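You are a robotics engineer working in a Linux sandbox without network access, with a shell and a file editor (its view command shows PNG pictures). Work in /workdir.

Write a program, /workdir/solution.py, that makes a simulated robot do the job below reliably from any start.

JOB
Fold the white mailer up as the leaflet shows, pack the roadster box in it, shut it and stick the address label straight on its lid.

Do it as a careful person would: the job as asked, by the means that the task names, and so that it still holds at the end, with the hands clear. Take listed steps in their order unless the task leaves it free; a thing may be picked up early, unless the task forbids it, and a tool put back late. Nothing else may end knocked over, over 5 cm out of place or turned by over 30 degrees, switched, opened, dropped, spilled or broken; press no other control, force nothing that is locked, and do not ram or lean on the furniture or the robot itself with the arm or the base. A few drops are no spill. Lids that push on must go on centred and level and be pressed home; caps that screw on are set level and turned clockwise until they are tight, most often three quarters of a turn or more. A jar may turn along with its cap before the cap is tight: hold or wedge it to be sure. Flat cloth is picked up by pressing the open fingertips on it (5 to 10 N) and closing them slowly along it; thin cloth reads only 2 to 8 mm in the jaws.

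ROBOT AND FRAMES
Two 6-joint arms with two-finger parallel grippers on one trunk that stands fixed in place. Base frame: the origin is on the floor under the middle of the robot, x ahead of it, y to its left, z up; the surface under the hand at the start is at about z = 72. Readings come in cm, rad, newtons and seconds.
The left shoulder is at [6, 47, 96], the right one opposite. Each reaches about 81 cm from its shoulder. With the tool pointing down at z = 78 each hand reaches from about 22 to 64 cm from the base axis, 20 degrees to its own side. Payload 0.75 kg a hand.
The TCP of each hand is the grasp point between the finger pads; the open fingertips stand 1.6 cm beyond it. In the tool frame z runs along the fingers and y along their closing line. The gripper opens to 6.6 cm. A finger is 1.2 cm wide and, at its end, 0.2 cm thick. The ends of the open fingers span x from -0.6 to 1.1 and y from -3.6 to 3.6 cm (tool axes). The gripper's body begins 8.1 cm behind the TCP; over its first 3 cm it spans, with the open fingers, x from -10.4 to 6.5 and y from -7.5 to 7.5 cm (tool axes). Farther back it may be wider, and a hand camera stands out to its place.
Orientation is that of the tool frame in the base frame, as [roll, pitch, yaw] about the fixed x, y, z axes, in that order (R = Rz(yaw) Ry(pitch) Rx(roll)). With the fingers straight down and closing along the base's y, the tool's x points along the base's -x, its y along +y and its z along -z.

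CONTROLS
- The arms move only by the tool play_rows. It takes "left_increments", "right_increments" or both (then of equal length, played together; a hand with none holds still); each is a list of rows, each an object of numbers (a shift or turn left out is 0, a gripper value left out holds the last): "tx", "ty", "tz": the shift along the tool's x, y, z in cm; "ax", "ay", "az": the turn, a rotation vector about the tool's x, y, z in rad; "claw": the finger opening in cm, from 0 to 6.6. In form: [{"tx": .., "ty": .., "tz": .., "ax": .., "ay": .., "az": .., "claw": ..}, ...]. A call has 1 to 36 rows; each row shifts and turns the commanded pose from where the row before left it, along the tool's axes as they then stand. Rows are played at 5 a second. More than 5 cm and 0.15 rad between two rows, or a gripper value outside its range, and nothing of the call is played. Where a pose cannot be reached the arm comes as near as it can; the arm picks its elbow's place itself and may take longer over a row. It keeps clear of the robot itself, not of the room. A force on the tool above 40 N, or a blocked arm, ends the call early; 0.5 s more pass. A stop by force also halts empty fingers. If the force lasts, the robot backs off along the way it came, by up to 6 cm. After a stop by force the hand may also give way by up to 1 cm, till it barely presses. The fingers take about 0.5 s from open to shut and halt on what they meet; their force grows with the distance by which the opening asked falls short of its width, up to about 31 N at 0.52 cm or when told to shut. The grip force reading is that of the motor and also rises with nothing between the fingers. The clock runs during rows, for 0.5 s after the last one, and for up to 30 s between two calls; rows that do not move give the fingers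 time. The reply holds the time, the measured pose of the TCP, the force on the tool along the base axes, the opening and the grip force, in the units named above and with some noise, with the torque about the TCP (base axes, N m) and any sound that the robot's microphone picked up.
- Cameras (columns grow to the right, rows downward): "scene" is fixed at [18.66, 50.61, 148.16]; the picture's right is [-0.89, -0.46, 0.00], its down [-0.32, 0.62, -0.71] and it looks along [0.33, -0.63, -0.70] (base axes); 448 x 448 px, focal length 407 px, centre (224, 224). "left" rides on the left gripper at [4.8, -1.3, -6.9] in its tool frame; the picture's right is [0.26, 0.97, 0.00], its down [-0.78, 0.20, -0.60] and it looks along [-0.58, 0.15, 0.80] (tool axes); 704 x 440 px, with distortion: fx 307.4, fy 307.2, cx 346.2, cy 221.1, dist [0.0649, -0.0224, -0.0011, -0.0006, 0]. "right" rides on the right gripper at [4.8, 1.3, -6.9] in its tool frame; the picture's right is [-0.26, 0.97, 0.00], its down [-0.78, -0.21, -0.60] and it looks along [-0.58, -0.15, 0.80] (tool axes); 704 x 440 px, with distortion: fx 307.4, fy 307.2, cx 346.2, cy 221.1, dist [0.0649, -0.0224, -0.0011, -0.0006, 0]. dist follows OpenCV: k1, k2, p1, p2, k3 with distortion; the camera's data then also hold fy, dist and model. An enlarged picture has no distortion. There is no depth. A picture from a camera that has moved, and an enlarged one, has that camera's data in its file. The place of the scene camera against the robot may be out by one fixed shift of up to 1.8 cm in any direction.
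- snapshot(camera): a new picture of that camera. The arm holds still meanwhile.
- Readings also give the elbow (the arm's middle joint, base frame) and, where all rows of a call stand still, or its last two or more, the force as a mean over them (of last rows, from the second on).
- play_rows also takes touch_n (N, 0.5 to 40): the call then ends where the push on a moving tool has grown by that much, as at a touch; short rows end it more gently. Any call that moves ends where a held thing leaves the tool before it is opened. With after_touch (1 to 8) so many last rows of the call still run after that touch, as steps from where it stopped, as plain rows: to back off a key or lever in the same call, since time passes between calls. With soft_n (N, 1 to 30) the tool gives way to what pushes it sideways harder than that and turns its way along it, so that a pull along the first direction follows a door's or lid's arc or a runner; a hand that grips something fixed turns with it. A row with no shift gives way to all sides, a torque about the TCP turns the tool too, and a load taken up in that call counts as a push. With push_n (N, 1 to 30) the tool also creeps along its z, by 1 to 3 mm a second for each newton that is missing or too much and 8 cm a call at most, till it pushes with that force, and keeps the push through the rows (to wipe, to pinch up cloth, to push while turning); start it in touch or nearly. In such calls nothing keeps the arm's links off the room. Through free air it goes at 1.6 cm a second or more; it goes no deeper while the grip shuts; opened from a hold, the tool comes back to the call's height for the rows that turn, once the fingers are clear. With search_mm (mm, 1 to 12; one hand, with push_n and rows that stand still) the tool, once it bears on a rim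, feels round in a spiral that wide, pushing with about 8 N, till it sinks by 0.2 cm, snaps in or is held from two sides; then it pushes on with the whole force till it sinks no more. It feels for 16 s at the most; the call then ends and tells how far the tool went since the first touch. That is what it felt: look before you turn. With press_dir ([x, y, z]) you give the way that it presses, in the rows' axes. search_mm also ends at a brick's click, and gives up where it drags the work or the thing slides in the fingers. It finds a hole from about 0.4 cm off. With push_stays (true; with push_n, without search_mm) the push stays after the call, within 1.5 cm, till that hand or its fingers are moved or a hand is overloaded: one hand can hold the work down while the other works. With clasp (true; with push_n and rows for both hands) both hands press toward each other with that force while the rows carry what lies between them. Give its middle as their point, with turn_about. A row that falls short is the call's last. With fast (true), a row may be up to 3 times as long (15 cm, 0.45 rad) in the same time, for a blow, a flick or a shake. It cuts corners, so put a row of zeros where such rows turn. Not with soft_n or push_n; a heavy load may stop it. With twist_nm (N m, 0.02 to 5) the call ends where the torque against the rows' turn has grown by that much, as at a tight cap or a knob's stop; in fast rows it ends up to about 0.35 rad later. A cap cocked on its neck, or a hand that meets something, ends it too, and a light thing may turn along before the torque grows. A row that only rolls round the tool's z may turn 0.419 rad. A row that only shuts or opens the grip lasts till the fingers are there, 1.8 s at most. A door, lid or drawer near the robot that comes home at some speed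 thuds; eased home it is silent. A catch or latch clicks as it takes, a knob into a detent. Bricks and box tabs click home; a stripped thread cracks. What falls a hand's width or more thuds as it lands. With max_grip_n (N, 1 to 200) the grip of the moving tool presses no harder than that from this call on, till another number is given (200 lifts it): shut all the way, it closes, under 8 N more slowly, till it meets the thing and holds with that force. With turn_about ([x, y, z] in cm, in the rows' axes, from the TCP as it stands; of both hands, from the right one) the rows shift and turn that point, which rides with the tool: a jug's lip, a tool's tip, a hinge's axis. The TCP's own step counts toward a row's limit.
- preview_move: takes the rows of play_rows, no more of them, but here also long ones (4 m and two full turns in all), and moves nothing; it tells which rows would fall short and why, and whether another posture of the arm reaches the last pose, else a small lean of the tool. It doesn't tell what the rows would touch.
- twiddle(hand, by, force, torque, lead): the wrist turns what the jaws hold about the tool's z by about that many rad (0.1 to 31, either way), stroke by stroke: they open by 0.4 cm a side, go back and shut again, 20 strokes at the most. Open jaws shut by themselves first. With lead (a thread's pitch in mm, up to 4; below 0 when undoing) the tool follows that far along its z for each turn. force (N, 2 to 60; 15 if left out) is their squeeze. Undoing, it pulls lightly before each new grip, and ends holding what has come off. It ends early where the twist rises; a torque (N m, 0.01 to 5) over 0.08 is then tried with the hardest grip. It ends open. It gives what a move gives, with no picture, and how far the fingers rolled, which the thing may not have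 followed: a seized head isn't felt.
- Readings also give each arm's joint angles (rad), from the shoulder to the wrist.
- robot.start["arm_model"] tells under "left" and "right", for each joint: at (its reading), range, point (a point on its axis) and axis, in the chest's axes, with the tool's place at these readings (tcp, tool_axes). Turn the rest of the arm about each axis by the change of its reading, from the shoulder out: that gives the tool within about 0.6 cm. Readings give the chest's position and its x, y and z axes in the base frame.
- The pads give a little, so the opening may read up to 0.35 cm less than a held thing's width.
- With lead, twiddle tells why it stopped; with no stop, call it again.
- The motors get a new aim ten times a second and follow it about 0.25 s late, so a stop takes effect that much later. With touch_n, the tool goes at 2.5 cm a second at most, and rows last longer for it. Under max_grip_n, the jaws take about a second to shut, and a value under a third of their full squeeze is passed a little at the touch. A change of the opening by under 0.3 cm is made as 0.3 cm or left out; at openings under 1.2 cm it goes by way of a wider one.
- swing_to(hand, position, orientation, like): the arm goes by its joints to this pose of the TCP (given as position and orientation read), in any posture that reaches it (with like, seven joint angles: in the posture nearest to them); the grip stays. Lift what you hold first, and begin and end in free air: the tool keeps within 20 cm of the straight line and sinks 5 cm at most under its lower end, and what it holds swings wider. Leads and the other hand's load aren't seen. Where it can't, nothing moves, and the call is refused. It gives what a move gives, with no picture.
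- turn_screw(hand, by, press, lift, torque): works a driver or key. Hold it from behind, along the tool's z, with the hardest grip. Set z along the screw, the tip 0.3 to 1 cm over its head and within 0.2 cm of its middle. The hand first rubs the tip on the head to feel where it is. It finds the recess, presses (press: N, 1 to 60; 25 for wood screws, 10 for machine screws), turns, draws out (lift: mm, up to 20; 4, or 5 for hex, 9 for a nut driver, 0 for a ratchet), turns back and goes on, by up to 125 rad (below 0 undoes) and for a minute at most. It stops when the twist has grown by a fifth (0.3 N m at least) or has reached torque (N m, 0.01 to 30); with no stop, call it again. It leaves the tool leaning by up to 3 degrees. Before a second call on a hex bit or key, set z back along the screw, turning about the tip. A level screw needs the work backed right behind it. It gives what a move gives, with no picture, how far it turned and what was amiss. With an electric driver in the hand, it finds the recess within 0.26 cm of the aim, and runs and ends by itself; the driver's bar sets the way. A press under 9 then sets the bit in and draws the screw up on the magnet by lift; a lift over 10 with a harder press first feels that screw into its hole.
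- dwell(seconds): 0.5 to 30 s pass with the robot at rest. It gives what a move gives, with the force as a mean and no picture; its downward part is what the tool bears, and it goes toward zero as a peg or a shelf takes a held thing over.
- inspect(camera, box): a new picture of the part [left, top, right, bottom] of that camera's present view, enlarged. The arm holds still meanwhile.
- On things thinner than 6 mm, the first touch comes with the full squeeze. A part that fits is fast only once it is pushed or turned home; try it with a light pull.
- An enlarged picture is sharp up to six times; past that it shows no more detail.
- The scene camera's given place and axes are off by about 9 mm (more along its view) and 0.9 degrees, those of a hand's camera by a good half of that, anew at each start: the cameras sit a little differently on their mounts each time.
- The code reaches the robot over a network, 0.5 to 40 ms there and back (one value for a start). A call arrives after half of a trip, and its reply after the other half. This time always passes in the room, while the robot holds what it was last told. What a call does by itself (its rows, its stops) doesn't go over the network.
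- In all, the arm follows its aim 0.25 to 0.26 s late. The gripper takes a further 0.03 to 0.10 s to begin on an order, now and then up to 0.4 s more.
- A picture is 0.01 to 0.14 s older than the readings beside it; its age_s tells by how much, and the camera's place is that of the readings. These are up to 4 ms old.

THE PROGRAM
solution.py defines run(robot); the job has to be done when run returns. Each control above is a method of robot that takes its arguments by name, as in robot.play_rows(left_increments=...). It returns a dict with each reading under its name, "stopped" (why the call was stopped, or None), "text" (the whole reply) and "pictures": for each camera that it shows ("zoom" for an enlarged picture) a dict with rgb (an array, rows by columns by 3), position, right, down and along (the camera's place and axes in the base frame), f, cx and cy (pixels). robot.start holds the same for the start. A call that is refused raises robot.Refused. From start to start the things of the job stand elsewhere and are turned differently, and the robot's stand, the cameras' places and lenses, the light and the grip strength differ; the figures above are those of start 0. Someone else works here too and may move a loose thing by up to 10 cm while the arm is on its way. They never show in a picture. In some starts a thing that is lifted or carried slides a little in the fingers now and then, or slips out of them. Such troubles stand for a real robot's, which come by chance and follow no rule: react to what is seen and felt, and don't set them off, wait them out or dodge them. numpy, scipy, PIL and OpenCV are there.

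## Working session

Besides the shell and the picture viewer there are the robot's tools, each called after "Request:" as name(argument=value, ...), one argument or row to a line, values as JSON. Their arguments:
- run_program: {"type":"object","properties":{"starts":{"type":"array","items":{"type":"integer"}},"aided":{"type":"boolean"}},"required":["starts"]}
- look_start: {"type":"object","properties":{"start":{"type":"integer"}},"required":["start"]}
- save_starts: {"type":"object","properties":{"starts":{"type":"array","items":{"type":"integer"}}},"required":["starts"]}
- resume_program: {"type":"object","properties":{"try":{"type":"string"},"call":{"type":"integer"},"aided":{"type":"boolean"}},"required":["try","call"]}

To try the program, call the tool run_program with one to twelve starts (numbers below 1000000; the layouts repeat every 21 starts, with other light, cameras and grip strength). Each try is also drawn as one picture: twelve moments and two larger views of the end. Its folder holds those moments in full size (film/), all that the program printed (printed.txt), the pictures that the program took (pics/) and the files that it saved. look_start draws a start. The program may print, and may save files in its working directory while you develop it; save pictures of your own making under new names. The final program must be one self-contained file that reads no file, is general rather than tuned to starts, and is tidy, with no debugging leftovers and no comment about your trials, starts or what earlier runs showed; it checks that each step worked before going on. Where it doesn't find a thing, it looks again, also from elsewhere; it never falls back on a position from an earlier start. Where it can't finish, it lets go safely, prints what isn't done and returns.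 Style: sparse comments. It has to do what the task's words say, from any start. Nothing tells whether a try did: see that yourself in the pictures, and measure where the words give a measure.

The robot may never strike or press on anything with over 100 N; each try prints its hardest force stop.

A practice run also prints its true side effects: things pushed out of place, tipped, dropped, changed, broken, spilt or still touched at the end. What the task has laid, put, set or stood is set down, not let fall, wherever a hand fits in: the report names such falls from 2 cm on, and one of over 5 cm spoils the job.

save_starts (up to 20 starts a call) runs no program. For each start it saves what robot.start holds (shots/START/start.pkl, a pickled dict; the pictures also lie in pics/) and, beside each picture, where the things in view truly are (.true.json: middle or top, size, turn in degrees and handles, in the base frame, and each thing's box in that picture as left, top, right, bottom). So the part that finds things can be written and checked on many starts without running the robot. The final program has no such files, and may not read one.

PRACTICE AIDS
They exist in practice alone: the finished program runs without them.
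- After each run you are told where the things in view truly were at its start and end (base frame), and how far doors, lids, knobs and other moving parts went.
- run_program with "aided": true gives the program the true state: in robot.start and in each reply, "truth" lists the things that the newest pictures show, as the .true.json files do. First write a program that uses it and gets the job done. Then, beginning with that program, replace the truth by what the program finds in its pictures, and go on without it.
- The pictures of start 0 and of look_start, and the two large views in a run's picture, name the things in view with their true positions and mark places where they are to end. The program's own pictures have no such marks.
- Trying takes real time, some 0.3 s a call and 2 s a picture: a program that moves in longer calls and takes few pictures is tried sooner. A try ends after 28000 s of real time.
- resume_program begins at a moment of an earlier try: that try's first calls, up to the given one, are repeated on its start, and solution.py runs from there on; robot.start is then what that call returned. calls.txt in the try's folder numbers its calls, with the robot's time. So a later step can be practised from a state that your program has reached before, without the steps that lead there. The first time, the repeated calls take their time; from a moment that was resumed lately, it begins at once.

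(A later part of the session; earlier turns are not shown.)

View /workdir/v/scenes1.png

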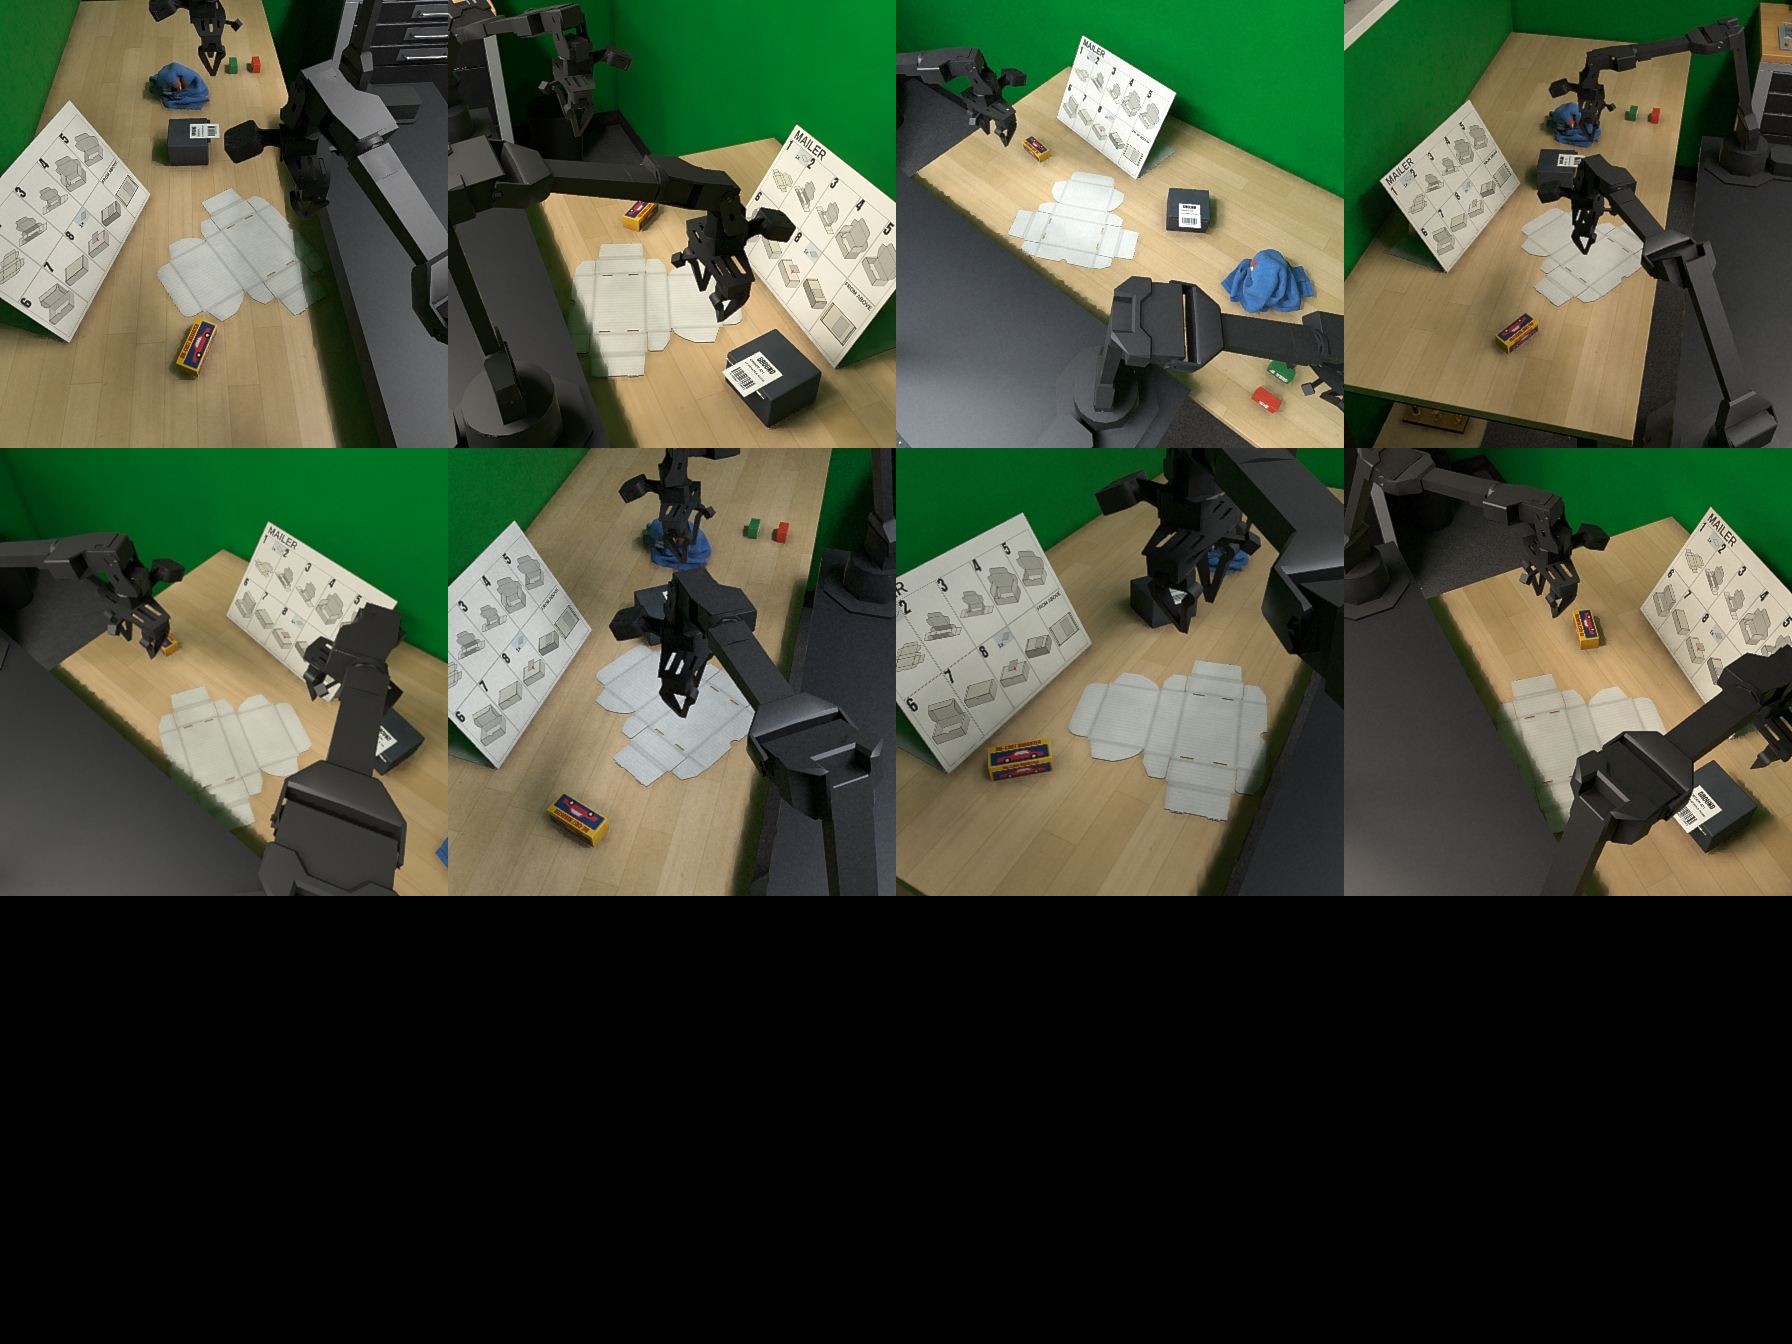

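```bash
cd /workdir; cat > solution.py <<'EOF'
import numpy as np
from PIL import Image
def run(robot):
    def z(name, cam, box):
        r = robot.inspect(camera=cam, box=box)
        Image.fromarray(r["pictures"]["zoom"]["rgb"]).save(name + ".png")
        print(r["text"])
        print({k: (v if k != 'rgb' else v.shape) for k, v in r["pictures"]["zoom"].items()})
    z("leaf", "scene", [255, 125, 448, 375])
    z("leaf1", "scene", [280, 130, 380, 230])
    z("leaf2", "scene", [348, 170, 448, 290])
    z("leaf3", "scene", [260, 200, 370, 320])
    z("leaf4", "scene", [320, 250, 430, 370])
    z("blank", "scene", [75, 235, 275, 385])
    z("feeder", "scene", [260, 315, 370, 425])
    z("grip", "scene", [90, 130, 210, 260])
    for t in robot.start.get("truth", []): print(t)
    print(dir(robot))
EOF
python3 -c "
import json
for i in (8,14):
  T={}
  for c in ['scene','left','right']:
    for t in json.load(open(f'shots/{i}/pics/000_{c}.true.json'))['things']: T[t['name']]=t
  for t in T.values(): print({k:v for k,v in t.items() if k!='box'})
  print()
"
```

```text
{'name': 'white mailer', 'centre': [37.9, -1.5, 72.1], 'size': [17.6, 10.5, 0.3], 'yaw': -85.0, 'tilt': 0, 'foot_top_z': [72.0, 72.3]}
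{'name': 'roadster box', 'centre': [53.6, 31.9, 73.7], 'size': [10.0, 4.4, 3.4], 'yaw': 41.0, 'tilt': 0, 'foot_top_z': [72.0, 75.4]}
{'name': 'white mailer inside', 'top': [38.3, -1.5, 72.3], 'size': [13.2, 7.8], 'yaw': -85.0}
{'name': 'address label', 'centre': [52.9, -34.6, 79.5], 'size': [6.0, 8.0, 0.0], 'yaw': -79.0, 'tilt': 0, 'foot_top_z': [79.4, 79.6]}
{'name': 'white mailer left outer wall', 'centre': [36.9, 9.7, 72.1], 'moves': 'turns', 'axis': [1.0, 0.09, 0.0], 'pivot': [37.1, 7.3, 72.1], 'now': -0.0, 'shut_open': [90.0, 0.0]}
{'name': 'white mailer left wall top', 'centre': [36.6, 12.4, 72.1], 'moves': 'turns', 'axis': [1.0, 0.09, 0.0], 'pivot': [36.7, 12.1, 72.1], 'now': 0.0, 'shut_open': [90.0, 0.0]}
{'name': 'white mailer left front ear', 'centre': [29.4, 8.5, 72.1], 'handles': [[29.7, 10.3, 72.1]], 'moves': 'turns', 'axis': [1.0, 0.09, 0.0], 'pivot': [29.4, 6.3, 72.1], 'now': -0.0, 'shut_open': [90.0, 0.0]}
{'name': 'white mailer left inner wall', 'centre': [36.4, 15.1, 72.1], 'handles': [[36.2, 16.7, 72.1]], 'moves': 'turns', 'axis': [1.0, 0.09, 0.0], 'pivot': [36.6, 12.7, 72.1], 'now': 0.0, 'shut_open': [90.0, 0.0]}
{'name': 'white mailer left back ear', 'centre': [44.4, 9.9, 72.1], 'handles': [[43.8, 11.6, 72.1]], 'moves': 'turns', 'axis': [1.0, 0.09, 0.0], 'pivot': [44.8, 7.6, 72.1], 'now': 0.0, 'shut_open': [90.0, 0.0]}
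{'name': 'white mailer right front ear', 'centre': [31.3, -12.9, 72.1], 'handles': [[31.9, -14.6, 72.1]], 'moves': 'turns', 'axis': [-1.0, -0.09, 0.0], 'pivot': [30.9, -10.7, 72.1], 'now': -0.0, 'shut_open': [90.0, 0.0]}
{'name': 'white mailer front wall', 'centre': [30.3, -2.2, 72.1], 'moves': 'turns', 'axis': [-0.09, 1.0, 0.0], 'pivot': [32.6, -2.0, 72.1], 'now': 0.0, 'shut_open': [90.0, 0.0]}
{'name': 'white mailer right outer wall', 'centre': [38.9, -12.7, 72.1], 'moves': 'turns', 'axis': [-1.0, -0.09, 0.0], 'pivot': [38.7, -10.3, 72.1], 'now': -0.0, 'shut_open': [90.0, 0.0]}
{'name': 'white mailer right wall top', 'centre': [39.1, -15.4, 72.1], 'moves': 'turns', 'axis': [-1.0, -0.09, 0.0], 'pivot': [39.1, -15.1, 72.1], 'now': 0.0, 'shut_open': [90.0, 0.0]}
{'name': 'white mailer right inner wall', 'centre': [39.4, -18.1, 72.1], 'handles': [[39.5, -19.7, 72.1]], 'moves': 'turns', 'axis': [-1.0, -0.09, 0.0], 'pivot': [39.1, -15.8, 72.1], 'now': 0.0, 'shut_open': [90.0, 0.0]}
{'name': 'white mailer back wall', 'centre': [45.5, -0.8, 72.1], 'moves': 'turns', 'axis': [0.09, -1.0, 0.0], 'pivot': [43.1, -1.0, 72.1], 'now': -0.0, 'shut_open': [90.0, 0.0]}
{'name': 'white mailer left lid wing', 'centre': [52.2, 9.2, 72.1], 'handles': [[53.3, 10.7, 72.1]], 'moves': 'turns', 'axis': [1.0, 0.09, 0.0], 'pivot': [52.1, 7.5, 72.1], 'now': 0.0, 'shut_open': [90.0, 0.0]}

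{'name': 'white mailer', 'centre': [37.0, -9.2, 72.1], 'size': [17.6, 10.5, 0.3], 'yaw': -65.0, 'tilt': 0, 'foot_top_z': [72.0, 72.3]}
{'name': 'roadster box', 'centre': [54.9, 23.5, 73.7], 'size': [10.0, 4.4, 3.4], 'yaw': 81.0, 'tilt': 0, 'foot_top_z': [72.0, 75.4]}
{'name': 'white mailer inside', 'top': [37.4, -9.1, 72.3], 'size': [13.2, 7.8], 'yaw': -65.0}
{'name': 'address label', 'centre': [58.7, -35.1, 79.5], 'size': [6.0, 8.0, 0.0], 'yaw': -58.0, 'tilt': 0, 'foot_top_z': [79.4, 79.6]}
{'name': 'red price sign', 'centre': [29.0, -75.0, 73.7], 'size': [5.4, 2.6, 3.4], 'yaw': -90.0, 'tilt': 0, 'foot_top_z': [72.0, 75.4]}
{'name': 'green size sign', 'centre': [37.0, -75.0, 73.7], 'size': [5.4, 2.6, 3.4], 'yaw': -90.0, 'tilt': 0, 'foot_top_z': [72.0, 75.4]}
{'name': 'white mailer left inner wall', 'centre': [30.1, 5.9, 72.1], 'handles': [[29.4, 7.4, 72.1]], 'moves': 'turns', 'axis': [0.91, 0.42, 0.0], 'pivot': [31.1, 3.8, 72.1], 'now': 0.0, 'shut_open': [90.0, 0.0]}
{'name': 'white mailer left wall top', 'centre': [31.2, 3.5, 72.1], 'moves': 'turns', 'axis': [0.91, 0.42, 0.0], 'pivot': [31.3, 3.2, 72.1], 'now': 0.0, 'shut_open': [90.0, 0.0]}
{'name': 'white mailer left back ear', 'centre': [39.4, 3.7, 72.1], 'handles': [[38.3, 5.1, 72.1]], 'moves': 'turns', 'axis': [0.91, 0.42, 0.0], 'pivot': [40.5, 1.7, 72.1], 'now': 0.0, 'shut_open': [90.0, 0.0]}
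{'name': 'white mailer left outer wall', 'centre': [32.3, 1.0, 72.1], 'moves': 'turns', 'axis': [0.91, 0.42, 0.0], 'pivot': [33.3, -1.2, 72.1], 'now': -0.0, 'shut_open': [90.0, 0.0]}
{'name': 'white mailer left lid wing', 'centre': [47.0, 5.7, 72.1], 'handles': [[47.5, 7.4, 72.1]], 'moves': 'turns', 'axis': [0.91, 0.42, 0.0], 'pivot': [47.4, 4.0, 72.1], 'now': 0.0, 'shut_open': [90.0, 0.0]}
{'name': 'white mailer left front ear', 'centre': [25.7, -2.6, 72.1], 'handles': [[25.3, -0.8, 72.1]], 'moves': 'turns', 'axis': [0.91, 0.42, 0.0], 'pivot': [26.5, -4.7, 72.1], 'now': -0.0, 'shut_open': [90.0, 0.0]}
{'name': 'white mailer back wall', 'centre': [44.0, -6.0, 72.1], 'moves': 'turns', 'axis': [0.42, -0.91, 0.0], 'pivot': [41.8, -7.0, 72.1], 'now': -0.0, 'shut_open': [90.0, 0.0]}
{'name': 'white mailer lid', 'centre': [50.8, -2.9, 72.1], 'moves': 'turns', 'axis': [0.42, -0.91, 0.0], 'pivot': [46.2, -5.0, 72.1], 'now': -0.0, 'shut_open': [90.0, 0.0]}
{'name': 'blue t-shirt', 'centre': [56.3, -62.1, 75.2], 'corners': [[46.2, -57.0, 72.4], [61.0, -73.8, 72.8], [66.2, -66.5, 72.2], [49.2, -52.1, 72.3]], 'top_z': 83.1, 'own_corners': [[48.4, -62.5, 72.1], [55.6, -61.7, 72.1], [61.2, -71.9, 72.1], [50.8, -54.4, 72.1]], 'lies_open': 0.21, 'neck': [64.7, -64.3, 72.5]}
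{'name': 'white mailer front wall', 'centre': [30.1, -12.4, 72.1], 'moves': 'turns', 'axis': [-0.42, 0.91, 0.0], 'pivot': [32.2, -11.4, 72.1], 'now': 0.0, 'shut_open': [90.0, 0.0]}
```

Request:
run_program(
  starts=[8],
  aided=true,
)

```text
start 8: the program ran to its end; ended at 1 s after 8 calls; force stops 0; side effects: none; picture: runs/002_start8/film.png
truly, at the start (base frame, cm): white mailer middle [37.9, -1.5, 72.1], turned -85.0 degrees; roadster box middle [53.6, 31.9, 73.7], turned 41.0 degrees; white mailer inside top [38.3, -1.5, 72.3], turned -85.0 degrees; address label middle [52.9, -34.6, 79.5], turned -79.0 degrees; white mailer left outer wall middle [36.9, 9.7, 72.1], turned to -0.0 degrees (shut 90.0, open 0.0); white mailer left wall top middle [36.6, 12.4, 72.1], turned to 0.0 degrees (shut 90.0, open 0.0); white mailer left front ear middle [29.4, 8.5, 72.1], turned to -0.0 degrees (shut 90.0, open 0.0); white mailer left inner wall middle [36.4, 15.1, 72.1], turned to 0.0 degrees (shut 90.0, open 0.0); white mailer left back ear middle [44.4, 9.9, 72.1], turned to 0.0 degrees (shut 90.0, open 0.0); white mailer right front ear middle [31.3, -12.9, 72.1], turned to -0.0 degrees (shut 90.0, open 0.0); white mailer front wall middle [30.3, -2.2, 72.1], turned to 0.0 degrees (shut 90.0, open 0.0); white mailer right outer wall middle [38.9, -12.7, 72.1], turned to -0.0 degrees (shut 90.0, open 0.0); white mailer right wall top middle [39.1, -15.4, 72.1], turned to 0.0 degrees (shut 90.0, open 0.0); white mailer right inner wall middle [39.4, -18.1, 72.1], turned to 0.0 degrees (shut 90.0, open 0.0); white mailer back wall middle [45.5, -0.8, 72.1], turned to -0.0 degrees (shut 90.0, open 0.0); white mailer left lid wing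 middle [52.2, 9.2, 72.1], turned to 0.0 degrees (shut 90.0, open 0.0)
truly, at the end (base frame, cm): white mailer middle [37.9, -1.5, 72.1], turned -85.0 degrees; roadster box middle [53.6, 31.9, 73.7], turned 41.0 degrees; white mailer inside top [38.3, -1.5, 72.3], turned -85.0 degrees; address label middle [52.9, -34.6, 79.5], turned -79.0 degrees; white mailer left outer wall middle [36.9, 9.7, 72.1], turned to -0.0 degrees (shut 90.0, open 0.0); white mailer left wall top middle [36.6, 12.4, 72.1], turned to 0.0 degrees (shut 90.0, open 0.0); white mailer left front ear middle [29.4, 8.5, 72.1], turned to -0.0 degrees (shut 90.0, open 0.0); white mailer left inner wall middle [36.4, 15.1, 72.1], turned to 0.0 degrees (shut 90.0, open 0.0); white mailer left back ear middle [44.4, 9.9, 72.1], turned to 0.0 degrees (shut 90.0, open 0.0); white mailer right front ear middle [31.3, -12.9, 72.1], turned to -0.0 degrees (shut 90.0, open 0.0); white mailer front wall middle [30.3, -2.2, 72.1], turned to 0.0 degrees (shut 90.0, open 0.0); white mailer right outer wall middle [38.9, -12.7, 72.1], turned to -0.0 degrees (shut 90.0, open 0.0); white mailer right wall top middle [39.1, -15.4, 72.1], turned to 0.0 degrees (shut 90.0, open 0.0); white mailer right inner wall middle [39.4, -18.1, 72.1], turned to 0.0 degrees (shut 90.0, open 0.0); white mailer back wall middle [45.5, -0.8, 72.1], turned to -0.0 degrees (shut 90.0, open 0.0); white mailer left lid wing middle [52.2, 9.2, 72.1], turned to 0.0 degrees (shut 90.0, open 0.0)
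truly, parts that move: white mailer left outer wall turns from 90 (shut) to 0 (open) degrees: -0 at the start, -0 to -0 on the way, -0 at the end; white mailer left wall top turns from 90 (shut) to 0 (open) degrees: 0 at the start, 0 to 0 on the way, 0 at the end; white mailer left front ear turns from 90 (shut) to 0 (open) degrees: -0 at the start, -0 to -0 on the way, -0 at the end; white mailer left inner wall turns from 90 (shut) to 0 (open) degrees: 0 at the start, 0 to 0 on the way, 0 at the end; white mailer left back ear turns from 90 (shut) to 0 (open) degrees: 0 at the start, 0 to 0 on the way, 0 at the end; white mailer right front ear turns from 90 (shut) to 0 (open) degrees: -0 at the start, -0 to -0 on the way, -0 at the end; white mailer front wall turns from 90 (shut) to 0 (open) degrees: 0 at the start, 0 to 0 on the way, 0 at the end; white mailer right outer wall turns from 90 (shut) to 0 (open) degrees: -0 at the start, -0 to -0 on the way, -0 at the end
t_open': [90.0, 0.0]}
{'name': 'white mailer left front ear', 'centre': [29.4, 8.5, 72.1], 'handles': [[29.7, 10.3, 72.1]], 'moves': 'turns', 'axis': [1.0, 0.09, 0.0], 'pivot': [29.4, 6.3, 72.1], 'now': -0.0, 'shut_open': [90.0, 0.0]}
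{'name': 'white mailer left inner wall', 'centre': [36.4, 15.1, 72.1], 'handles': [[36.2, 16.7, 72.1]], 'moves': 'turns', 'axis': [1.0, 0.09, 0.0], 'pivot': [36.6, 12.7, 72.1], 'now': 0.0, 'shut_open': [90.0, 0.0]}
{'name': 'white mailer left back ear', 'centre': [44.4, 9.9, 72.1], 'handles': [[43.8, 11.6, 72.1]], 'moves': 'turns', 'axis': [1.0, 0.09, 0.0], 'pivot': [44.8, 7.6, 72.1], 'now': 0.0, 'shut_open': [90.0, 0.0]}
{'name': 'white mailer right front ear', 'centre': [31.3, -12.9, 72.1], 'handles': [[31.9, -14.6, 72.1]], 'moves': 'turns', 'axis': [-1.0, -0.09, 0.0], 'pivot': [30.9, -10.7, 72.1], 'now': -0.0, 'shut_open': [90.0, 0.0]}
{'name': 'white mailer front wall', 'centre': [30.3, -2.2, 72.1], 'moves': 'turns', 'axis': [-0.09, 1.0, 0.0], 'pivot': [32.6, -2.0, 72.1], 'now': 0.0, 'shut_open': [90.0, 0.0]}
{'name': 'white mailer right outer wall', 'centre': [38.9, -12.7, 72.1], 'moves': 'turns', 'axis': [-1.0, -0.09, 0.0], 'pivot': [38.7, -10.3, 72.1], 'now': -0.0, 'shut_open': [90.0, 0.0]}
{'name': 'white mailer right wall top', 'centre': [39.1, -15.4, 72.1], 'moves': 'turns', 'axis': [-1.0, -0.09, 0.0], 'pivot': [39.1, -15.1, 72.1], 'now': 0.0, 'shut_open': [90.0, 0.0]}
{'name': 'white mailer right inner wall', 'centre': [39.4, -18.1, 72.1], 'handles': [[39.5, -19.7, 72.1]], 'moves': 'turns', 'axis': [-1.0, -0.09, 0.0], 'pivot': [39.1, -15.8, 72.1], 'now': 0.0, 'shut_open': [90.0, 0.0]}
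{'name': 'white mailer back wall', 'centre': [45.5, -0.8, 72.1], 'moves': 'turns', 'axis': [0.09, -1.0, 0.0], 'pivot': [43.1, -1.0, 72.1], 'now': -0.0, 'shut_open': [90.0, 0.0]}
{'name': 'white mailer left lid wing', 'centre': [52.2, 9.2, 72.1], 'handles': [[53.3, 10.7, 72.1]], 'moves': 'turns', 'axis': [1.0, 0.09, 0.0], 'pivot': [52.1, 7.5, 72.1], 'now': 0.0, 'shut_open': [90.0, 0.0]}
['Refused', '__class__', '__delattr__', '__dict__', '__dir__', '__doc__', '__eq__', '__firstlineno__', '__format__', '__ge__', '__getattr__', '__getattribute__', '__getstate__', '__gt__', '__hash__', '__init__', '__init_subclass__', '__le__', '__lt__', '__module__', '__ne__', '__new__', '__reduce__', '__reduce_ex__', '__repr__', '__setattr__', '__sizeof__', '__static_attributes__', '__str__', '__subclasshook__', '__weakref__', '_answer', '_n', 'start']
```

```bash
cd /workdir; ls -R runs/002_start8 | head -40; cat runs/002_start8/calls.txt; head -c 2500 runs/002_start8/printed.txt; python3 -c "
from PIL import Image
import glob
for f in sorted(glob.glob('runs/002_start8/*.png')): print(f, Image.open(f).size)"
```

```text
runs/002_start8:
blank.png
calls.txt
feeder.png
film
film.png
grip.png
leaf.png
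leaf1.png
leaf2.png
leaf3.png
leaf4.png
pics
printed.txt
solution.py

runs/002_start8/film:
00_0s.png
01_0s.png
02_0s.png
03_0s.png
04_0s.png
05_0s.png
06_1s.png
07_1s.png
08_1s.png
09_1s.png
10_1s.png
11_1s.png

runs/002_start8/pics:
000_left.json
000_left.png
000_right.json
000_right.png
000_scene.json
000_scene.png
001_zoom.json
001_zoom.png
002_zoom.json
1 0.1 s inspect
2 0.2 s inspect
3 0.4 s inspect
4 0.6 s inspect
5 0.8 s inspect
6 0.9 s inspect
7 1.1 s inspect
8 1.2 s inspect
1.79 times; it has an f, cx and cy of its own
{'position': array([  9.32, -92.24, 159.79]), 'right': array([ 0.9046, -0.4263,  0.    ]), 'down': array([-0.251 , -0.5325, -0.8084]), 'along': array([ 0.3447,  0.7313, -0.5886]), 'f': 1102.9, 'cx': 46.6, 'cy': 177.4, 'age_s': 0.054, 'rgb': (448, 448, 3)}
4.48 times; it has an f, cx and cy of its own
{'position': array([  9.32, -92.24, 159.79]), 'right': array([ 0.9046, -0.4263,  0.    ]), 'down': array([-0.251 , -0.5325, -0.8084]), 'along': array([ 0.3447,  0.7313, -0.5886]), 'f': 2757.1, 'cx': -250.9, 'cy': 421.1, 'age_s': 0.023, 'rgb': (448, 448, 3)}
3.73 times; it has an f, cx and cy of its own
{'position': array([  9.32, -92.24, 159.79]), 'right': array([ 0.9046, -0.4263,  0.    ]), 'down': array([-0.251 , -0.5325, -0.8084]), 'along': array([ 0.3447,  0.7313, -0.5886]), 'f': 2297.6, 'cx': -388.3, 'cy': 201.6, 'age_s': 0.045, 'rgb': (448, 448, 3)}
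3.73 times; it has an f, cx and cy of its own
{'position': array([  9.32, -92.24, 159.79]), 'right': array([ 0.9046, -0.4263,  0.    ]), 'down': array([-0.251 , -0.5325, -0.8084]), 'along': array([ 0.3447,  0.7313, -0.5886]), 'f': 2297.6, 'cx': -115.7, 'cy': 89.6, 'age_s': 0.025, 'rgb': (448, 448, 3)}
3.73 times; it has an f, cx and cy of its own
{'position': array([  9.32, -92.24, 159.79]), 'right': array([ 0.9046, -0.4263,  0.    ]), 'down': array([-0.251 , -0.5325, -0.8084]), 'along': array([ 0.3447,  0.7313, -0.5886]), 'f': 2297.6, 'cx': -339.7, 'cy': -97.1, 'age_s': 0.051, 'rgb': (448, 448, 3)}
2.24 times; it has an f, cx and cy of its own
{'position': array([  9.32, -92.24, 159.79]), 'right': array([ 0.9046, -0.4263,  0.    ]), 'down': array([-0.251 , -0.5325, -0.8084]), 'along': array([ 0.3447,  0.7313, -0.5886]), 'f': 1378.6, 'cx': 333.8, 'cy': 31.4, 'age_s': 0.033, 'rgb': (448, 448, 3)}
4.07 times; it has an f, cx and cy of its own
{'position': array([  9.32, -92.24, 159.79]), 'right': array([ 0.9046, -0.4263,  0.    ]), 'down': array([-0.251 , -0.5325, -0.8084]), 'along': array([ 0.3447,  0.7313, -0.5886]), 'f': 2506.5, 'cx': -146.6, 'cy': -370.6, 'age_s': 0.026, 'rgb': (448, 448, 3)}
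3.45 times; it has an f, cx and cy of its own
{'position': array([  9.32, -92.24, 159.79]), 'right': array([ 0.9046, -0.4263,  0.    ]), 'down': array([-0.251 , -0.5325, -0.8084]), 'along': array([ 0.3447,  0.7313, -0.5886]), 'f': 2120.9, 'cx': 479.0, 'cy': 323.9, 'age_s': 0.049, 'rgb': (448, 448, 3)}
{'name': 'white mailer', 'centre': [37.9, -1.5, 72.1], 'size': [17.6, 10.runs/002_start8/blank.png (448, 448)
runs/002_start8/feeder.png (448, 448)
runs/002_start8/film.png (1280, 1000)
runs/002_start8/grip.png (448, 448)
runs/002_start8/leaf.png (448, 448)
runs/002_start8/leaf1.png (448, 448)
runs/002_start8/leaf2.png (448, 448)
runs/002_start8/leaf3.png (448, 448)
runs/002_start8/leaf4.png (448, 448)
```

View /workdir/runs/002_start8/leaf.png

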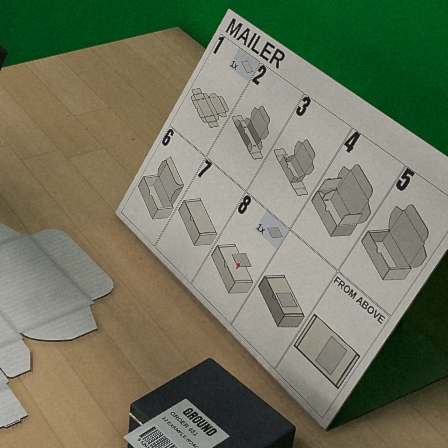

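```bash
mkdir -p /workdir/dev; cd /workdir; cat > dev/base0.py <<'EOF'
import numpy as np, cv2, json, pickle, time
from scipy.spatial.transform import Rotation as Rot
from PIL import Image
np.set_printoptions(precision=2, suppress=True, linewidth=200)

def pose_of(r, h):
    return np.array(r[h + "_position"], float), Rot.from_euler("xyz", r[h + "_orientation"]).as_matrix()

class Rig:
    def __init__(s, robot):
        s.robot = robot
        s.last = robot.start
        s.cmd = {h: pose_of(robot.start, h) for h in ("left", "right")}
    def rows(s, h, p, R, claw=None, step=4.0, astep=0.14, n=None):
        p0, R0 = s.cmd[h]
        rv = Rot.from_matrix(R0.T @ R).as_rotvec()
        n = n or max(1, int(np.ceil(max(np.linalg.norm(p - p0) / step, np.linalg.norm(rv) / astep))))
        out = []
        for i in range(n):
            Ri = R0 @ Rot.from_rotvec(rv * i / n).as_matrix()
            t = Ri.T @ (p - p0) / n
            row = dict(tx=t[0], ty=t[1], tz=t[2], ax=rv[0] / n, ay=rv[1] / n, az=rv[2] / n)
            row = {k: float(v) for k, v in row.items()}
            if claw is not None: row["claw"] = claw
            out.append(row)
        s.cmd[h] = (np.array(p, float), R)
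        return out
    def go(s, h, p, R=None, claw=None, step=4.0, **kw):
        R = s.cmd[h][1] if R is None else R
        rows = s.rows(h, np.array(p, float), R, claw, step)
        while rows:
            s.last = s.robot.play_rows(**{h + "_increments": rows[:36]}, **kw)
            rows = rows[36:]
        return s.last
    def report(s, h, tag=""):
        p, R = pose_of(s.last, h)
        print(tag, h, "t", s.last["t"], "cmd", s.cmd[h][0], "err", p - s.cmd[h][0], "aerr", np.degrees(Rot.from_matrix(R @ s.cmd[h][1].T).as_rotvec()), "F", s.last[h + "_force"], "w", s.last[h+"_grip_width"], s.last["stopped"])

def frame(z, y):
    z = np.array(z, float); z /= np.linalg.norm(z)
    y = np.array(y, float); y -= z * (y @ z); y /= np.linalg.norm(y)
    return np.column_stack([np.cross(y, z), y, z])
DOWN = frame([0, 0, -1], [0, 1, 0])
def rx(a): return Rot.from_euler("x", a, degrees=True).as_matrix()
def ry(a): return Rot.from_euler("y", a, degrees=True).as_matrix()
def rz(a): return Rot.from_euler("z", a, degrees=True).as_matrix()
EOF
cat > dev/e1.py <<'EOF'
def run(robot):
    g = Rig(robot)
    def z(name, cam, box=None):
        r = robot.inspect(camera=cam, box=box) if box else robot.snapshot(camera=cam)
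        pic = r["pictures"]["zoom" if box else cam]
        Image.fromarray(pic["rgb"]).save(name + ".png")
        pickle.dump(pic, open(name + ".pkl", "wb"))
        return r
    r = g.go("left", [35, 30, 105])
    print(r["text"], list(r["pictures"]))
    g.report("left")
    g.go("right", [42, -2, 100], ry(-15) @ DOWN)
    g.report("right")
    r = z("a", "right")
    print(r["text"])
    for t in r["truth"]: print(t)
    z("s", "scene")
    g.go("right", [42, -2, 100], ry(10) @ DOWN)
    g.report("right")
    r = z("b", "right")
    g.go("right", [48, -2, 100], ry(36) @ DOWN)
    g.report("right")
    r = z("c", "right")
    for t in r["truth"]: print(t)
    z("s2", "scene")
    g.go("right", [48, -2, 100], ry(36) @ DOWN, claw=0)
    g.report("right")
    r = z("d", "right")
EOF
cat dev/base0.py dev/e1.py > solution.py
```

```text
(no output)
```

Request:
run_program(
  starts=[8],
  aided=true,
)

```text
start 8: the program ran to its end; ended at 7 s after 11 calls; force stops 0; side effects: none; picture: runs/003_start8/film.png
truly, at the start (base frame, cm): white mailer middle [37.9, -1.5, 72.1], turned -85.0 degrees; roadster box middle [53.6, 31.9, 73.7], turned 41.0 degrees; white mailer inside top [38.3, -1.5, 72.3], turned -85.0 degrees; address label middle [52.9, -34.6, 79.5], turned -79.0 degrees; white mailer left outer wall middle [36.9, 9.7, 72.1], turned to -0.0 degrees (shut 90.0, open 0.0); white mailer left wall top middle [36.6, 12.4, 72.1], turned to 0.0 degrees (shut 90.0, open 0.0); white mailer left front ear middle [29.4, 8.5, 72.1], turned to -0.0 degrees (shut 90.0, open 0.0); white mailer left inner wall middle [36.4, 15.1, 72.1], turned to 0.0 degrees (shut 90.0, open 0.0); white mailer left back ear middle [44.4, 9.9, 72.1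], turned to 0.0 degrees (shut 90.0, open 0.0); white mailer right front ear middle [31.3, -12.9, 72.1], turned to -0.0 degrees (shut 90.0, open 0.0); white mailer front wall middle [30.3, -2.2, 72.1], turned to 0.0 degrees (shut 90.0, open 0.0); white mailer right outer wall middle [38.9, -12.7, 72.1], turned to -0.0 degrees (shut 90.0, open 0.0); white mailer right wall top middle [39.1, -15.4, 72.1], turned to 0.0 degrees (shut 90.0, open 0.0); white mailer right inner wall middle [39.4, -18.1, 72.1], turned to 0.0 degrees (shut 90.0, open 0.0); white mailer back wall middle [45.5, -0.8, 72.1], turned to -0.0 degrees (shut 90.0, open 0.0); white mailer left lid wing middle [52.2, 9.2, 72.1], turned to 0.0 degrees (shut 90.0, open 0.0)
truly, at the end (base frame, cm): white mailer middle [37.9, -1.5, 72.1], turned -85.0 degrees; roadster box middle [53.6, 31.9, 73.7], turned 41.0 degrees; white mailer inside top [38.3, -1.5, 72.3], turned -85.0 degrees; address label middle [52.9, -34.6, 79.5], turned -79.0 degrees; white mailer back wall middle [45.5, -0.8, 72.1], turned to -0.0 degrees (shut 90.0, open 0.0); white mailer right back ear middle [46.3, -11.5, 72.1], turned to 0.0 degrees (shut 90.0, open 0.0); white mailer right outer wall middle [38.9, -12.7, 72.1], turned to -0.0 degrees (shut 90.0, open 0.0); white mailer lid middle [53.0, -0.2, 72.1], turned to -0.0 degrees (shut 90.0, open 0.0); white mailer front wall middle [30.3, -2.2, 72.1], turned to 0.0 degrees (shut 90.0, open 0.0); white mailer left back ear middle [44.4, 9.9, 72.1], turned to 0.0 degrees (shut 90.0, open 0.0); white mailer right wall top middle [39.1, -15.4, 72.1], turned to 0.0 degrees (shut 90.0, open 0.0); white mailer left outer wall middle [36.9, 9.7, 72.1], turned to -0.0 degrees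 (shut 90.0, open 0.0); white mailer right lid wing middle [53.9, -9.5, 72.1], turned to 0.0 degrees (shut 90.0, open 0.0); white mailer right front ear middle [31.3, -12.9, 72.1], turned to -0.0 degrees (shut 90.0, open 0.0); white mailer left lid wing middle [52.2, 9.2, 72.1], turned to 0.0 degrees (shut 90.0, open 0.0); white mailer right inner wall middle [39.4, -18.1, 72.1], turned to 0.0 degrees (shut 90.0, open 0.0)
truly, parts that move: white mailer left outer wall turns from 90 (shut) to 0 (open) degrees: -0 at the start, -0 to -0 on the way, -0 at the end; white mailer left wall top turns from 90 (shut) to 0 (open) degrees: 0 at the start, 0 to 0 on the way, 0 at the end; white mailer left front ear turns from 90 (shut) to 0 (open) degrees: -0 at the start, -0 to -0 on the way, -0 at the end; white mailer left inner wall turns from 90 (shut) to 0 (open) degrees: 0 at the start, 0 to 0 on the way, 0 at the end; white mailer left back ear turns from 90 (shut) to 0 (open) degrees: 0 at the start, 0 to 0 on the way, 0 at the end; white mailer right front ear turns from 90 (shut) to 0 (open) degrees: -0 at the start, -0 to -0 on the way, -0 at the end; white mailer front wall turns from 90 (shut) to 0 (open) degrees: 0 at the start, 0 to 0 on the way, 0 at the end; white mailer right outer wall turns from 90 (shut) to 0 (open) degrees: -0 at the start, -0 to -0 on the way, -0 at the end
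}
{'name': 'white mailer back wall', 'centre': [45.5, -0.8, 72.1], 'moves': 'turns', 'axis': [0.09, -1.0, 0.0], 'pivot': [43.1, -1.0, 72.1], 'now': -0.0, 'shut_open': [90.0, 0.0]}
{'name': 'white mailer right back ear', 'centre': [46.3, -11.5, 72.1], 'handles': [[46.1, -13.4, 72.1]], 'moves': 'turns', 'axis': [-1.0, -0.09, 0.0], 'pivot': [46.3, -9.3, 72.1], 'now': 0.0, 'shut_open': [90.0, 0.0]}
{'name': 'white mailer right outer wall', 'centre': [38.9, -12.7, 72.1], 'moves': 'turns', 'axis': [-1.0, -0.09, 0.0], 'pivot': [38.7, -10.3, 72.1], 'now': -0.0, 'shut_open': [90.0, 0.0]}
{'name': 'white mailer lid', 'centre': [53.0, -0.2, 72.1], 'moves': 'turns', 'axis': [0.09, -1.0, 0.0], 'pivot': [47.9, -0.6, 72.1], 'now': -0.0, 'shut_open': [90.0, 0.0]}
{'name': 'white mailer front wall', 'centre': [30.3, -2.2, 72.1], 'moves': 'turns', 'axis': [-0.09, 1.0, 0.0], 'pivot': [32.6, -2.0, 72.1], 'now': 0.0, 'shut_open': [90.0, 0.0]}
{'name': 'white mailer left back ear', 'centre': [44.4, 9.9, 72.1], 'handles': [[43.8, 11.6, 72.1]], 'moves': 'turns', 'axis': [1.0, 0.09, 0.0], 'pivot': [44.8, 7.6, 72.1], 'now': 0.0, 'shut_open': [90.0, 0.0]}
{'name': 'white mailer right wall top', 'centre': [39.1, -15.4, 72.1], 'moves': 'turns', 'axis': [-1.0, -0.09, 0.0], 'pivot': [39.1, -15.1, 72.1], 'now': 0.0, 'shut_open': [90.0, 0.0]}
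{'name': 'white mailer left outer wall', 'centre': [36.9, 9.7, 72.1], 'moves': 'turns', 'axis': [1.0, 0.09, 0.0], 'pivot': [37.1, 7.3, 72.1], 'now': -0.0, 'shut_open': [90.0, 0.0]}
{'name': 'white mailer right lid wing', 'centre': [53.9, -9.5, 72.1], 'handles': [[55.2, -10.8, 72.1]], 'moves': 'turns', 'axis': [-1.0, -0.09, 0.0], 'pivot': [53.5, -7.8, 72.1], 'now': 0.0, 'shut_open': [90.0, 0.0]}
{'name': 'white mailer right front ear', 'centre': [31.3, -12.9, 72.1], 'handles': [[31.9, -14.6, 72.1]], 'moves': 'turns', 'axis': [-1.0, -0.09, 0.0], 'pivot': [30.9, -10.7, 72.1], 'now': -0.0, 'shut_open': [90.0, 0.0]}
{'name': 'white mailer left lid wing', 'centre': [52.2, 9.2, 72.1], 'handles': [[53.3, 10.7, 72.1]], 'moves': 'turns', 'axis': [1.0, 0.09, 0.0], 'pivot': [52.1, 7.5, 72.1], 'now': 0.0, 'shut_open': [90.0, 0.0]}
{'name': 'white mailer right inner wall', 'centre': [39.4, -18.1, 72.1], 'handles': [[39.5, -19.7, 72.1]], 'moves': 'turns', 'axis': [-1.0, -0.09, 0.0], 'pivot': [39.1, -15.8, 72.1], 'now': 0.0, 'shut_open': [90.0, 0.0]}
 right t 6.9 cmd [ 48.  -2. 100.] err [-6.12  0.06  0.31] aerr [  0.31 -45.28  -0.11] F [-1.8, -1.7, 0.4] w 0.0 None
```

```bash
cd /workdir/runs/003_start8; grep -v "^{" printed.txt | cut -c1-250; grep -E "tuck|leaflet|feeder" printed.txt | sort -u; python3 -c "
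from PIL import Image
W=Image.new('RGB',(1408,880+448))
for n,f in enumerate('abcd'): W.paste(Image.open(f+'.png'),((n%2)*704,(n//2)*440))
W.paste(Image.open('s.png'),(0,880));W.paste(Image.open('s2.png'),(448,880))
W.save('/workdir/v/a.png')"
```

```text
t: 1.8
left_position: [35.23, 29.75, 104.58]
left_orientation: [3.133, -0.019, 3.142]
left_force: [4.4, -2.3, 0.8]
left_moment: [-0.09, -0.11, 0.02]
left_grip_width: 6.61
left_gripper_force: 0.0
left_joint angles: [0.532, -0.051, 0.0, 1.679, 0.002, 1.536, 0.531]
left_elbow: [9.8, 44.79, 126.31]
right_position: [32.76, -13.6, 101.55]
right_orientation: [-3.131, -0.003, -3.14]
right_force: [-0.7, -1.6, -1.8]
right_moment: [0.09, -0.06, 0.0]
right_grip_width: 6.61
right_gripper_force: 0.0
right_joint angles: [0.897, 0.246, 0.0, 1.395, -0.003, 1.511, 0.894]
right_elbow: [14.18, -36.79, 123.61]
left joints allow a turn about the tool's z of: [3.491, -2.443]
chest position: [0.01, 0.01, 96.01]
chest axes: [[1.0, 0.0, 0.0], [0.0, 1.0, 0.0], [0.0, 0.0, 1.0]] []
 left t 1.8 cmd [ 35.  30. 105.] err [ 0.23 -0.25 -0.42] aerr [-0.11  0.57 -0.01] F [4.4, -2.3, 0.8] w 6.61 None
 right t 3.1 cmd [ 42.  -2. 100.] err [-0.04 -0.14  0.34] aerr [ 0.2   0.22 -0.04] F [-6.8, -9.0, -2.4] w 6.61 None
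taken
 right t 4.4 cmd [ 42.  -2. 100.] err [-0.12 -0.03  0.08] aerr [ -0.33 -19.28  -0.03] F [-3.1, -5.6, -1.4] w 6.61 None
 right t 5.4 cmd [ 48.  -2. 100.] err [-6.07  0.02  0.33] aerr [  0.08 -45.51  -0.04] F [-2.7, -2.6, -0.5] w 6.61 None
 right t 6.9 cmd [ 48.  -2. 100.] err [-6.12  0.06  0.31] aerr [  0.31 -45.28  -0.11] F [-1.8, -1.7, 0.4] w 0.0 None
```

View /workdir/v/a.png

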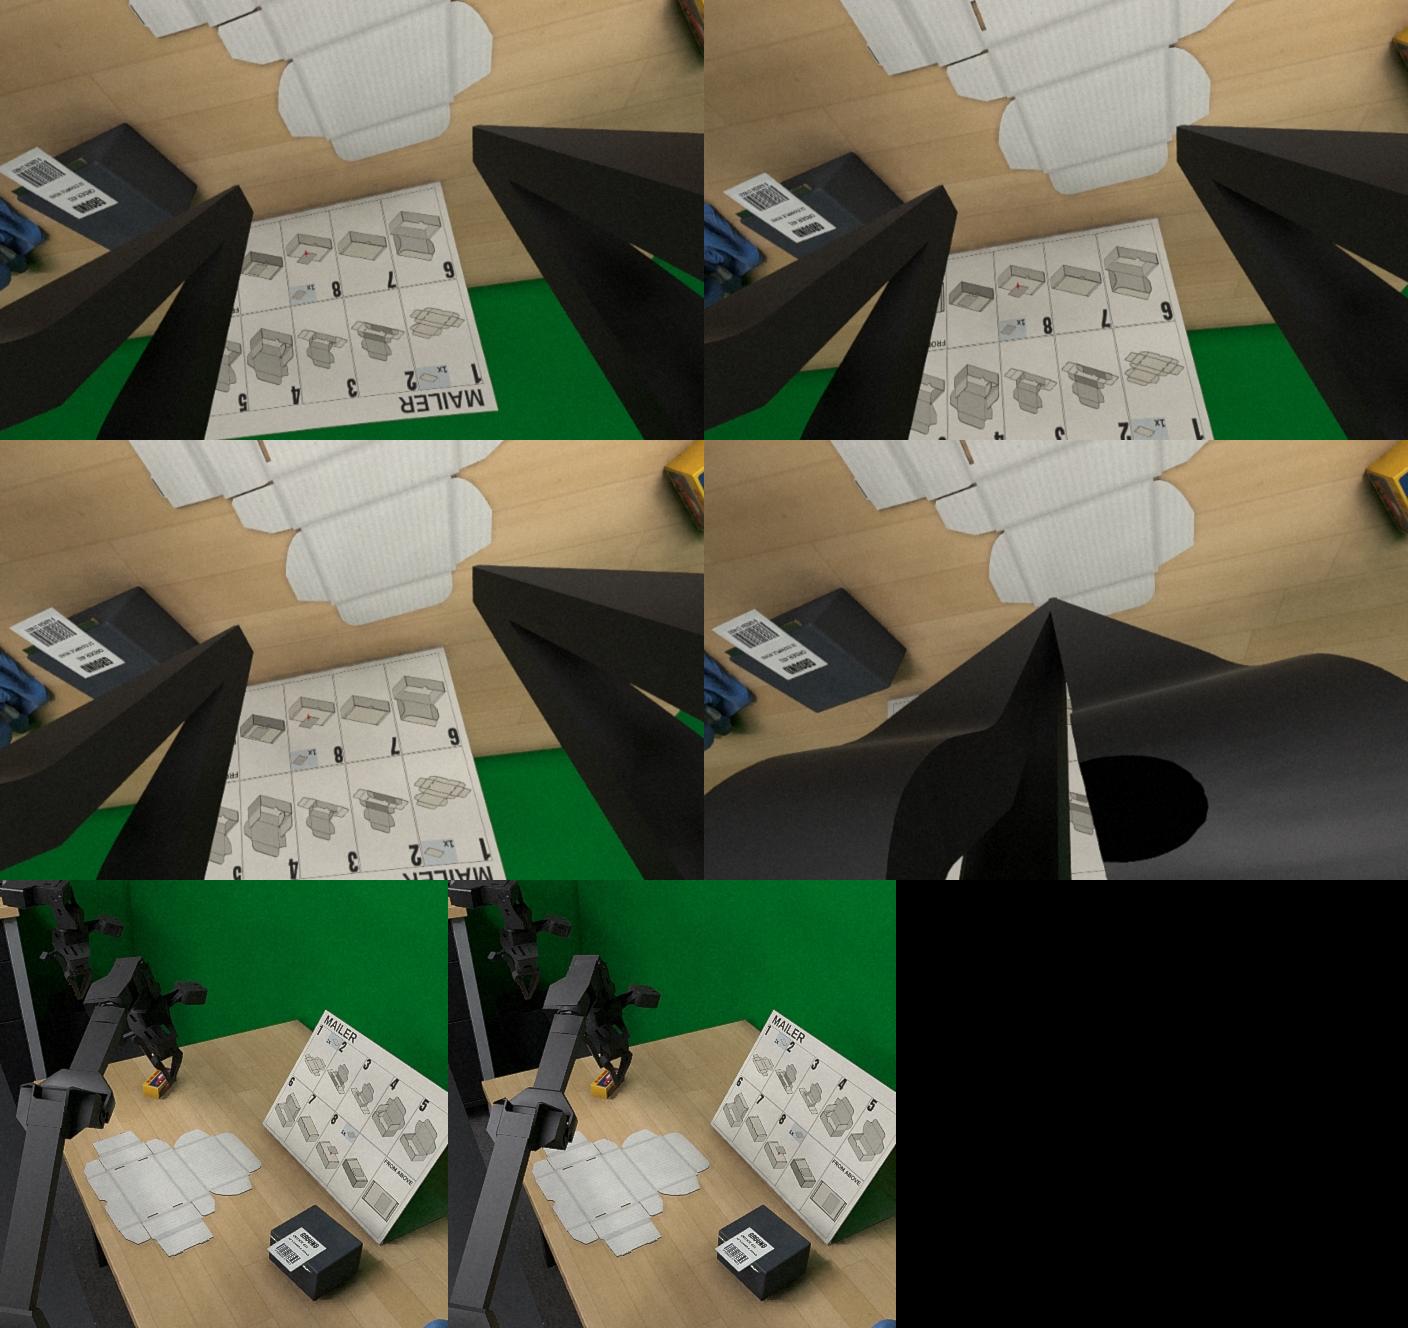

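```bash
cd /workdir; cat > dev/e1.py <<'EOF'
def run(robot):
    g = Rig(robot)
    def z(name, cam, box=None):
        r = robot.inspect(camera=cam, box=box) if box else robot.snapshot(camera=cam)
        pic = r["pictures"]["zoom" if box else cam]
        Image.fromarray(pic["rgb"]).save(name + ".png")
        pickle.dump(pic, open(name + ".pkl", "wb"))
        return r
    r = g.go("left", [35, 35, 105])
    g.go("right", [42, -2, 100], ry(-15) @ DOWN)
    z("a", "right")
    z("a1", "right", [335, 270, 495, 400])
    z("a2", "right", [215, 290, 375, 420])
    z("a3", "right", [320, 180, 480, 300])
    z("a4", "right", [230, 200, 390, 320])
    g.go("right", [42, -14, 100], ry(-15) @ DOWN)
    z("b", "right")
    z("b1", "right", [230, 290, 390, 420])
    z("b2", "right", [230, 200, 390, 320])
    g.go("right", [30, -3, 98], ry(0) @ DOWN)
    z("c", "right")
    g.go("right", [20, -10, 98], ry(0) @ DOWN)
    z("d", "right")
    g.report("right")
EOF
cat dev/base0.py dev/e1.py > solution.py
```

```text
(no output)
```

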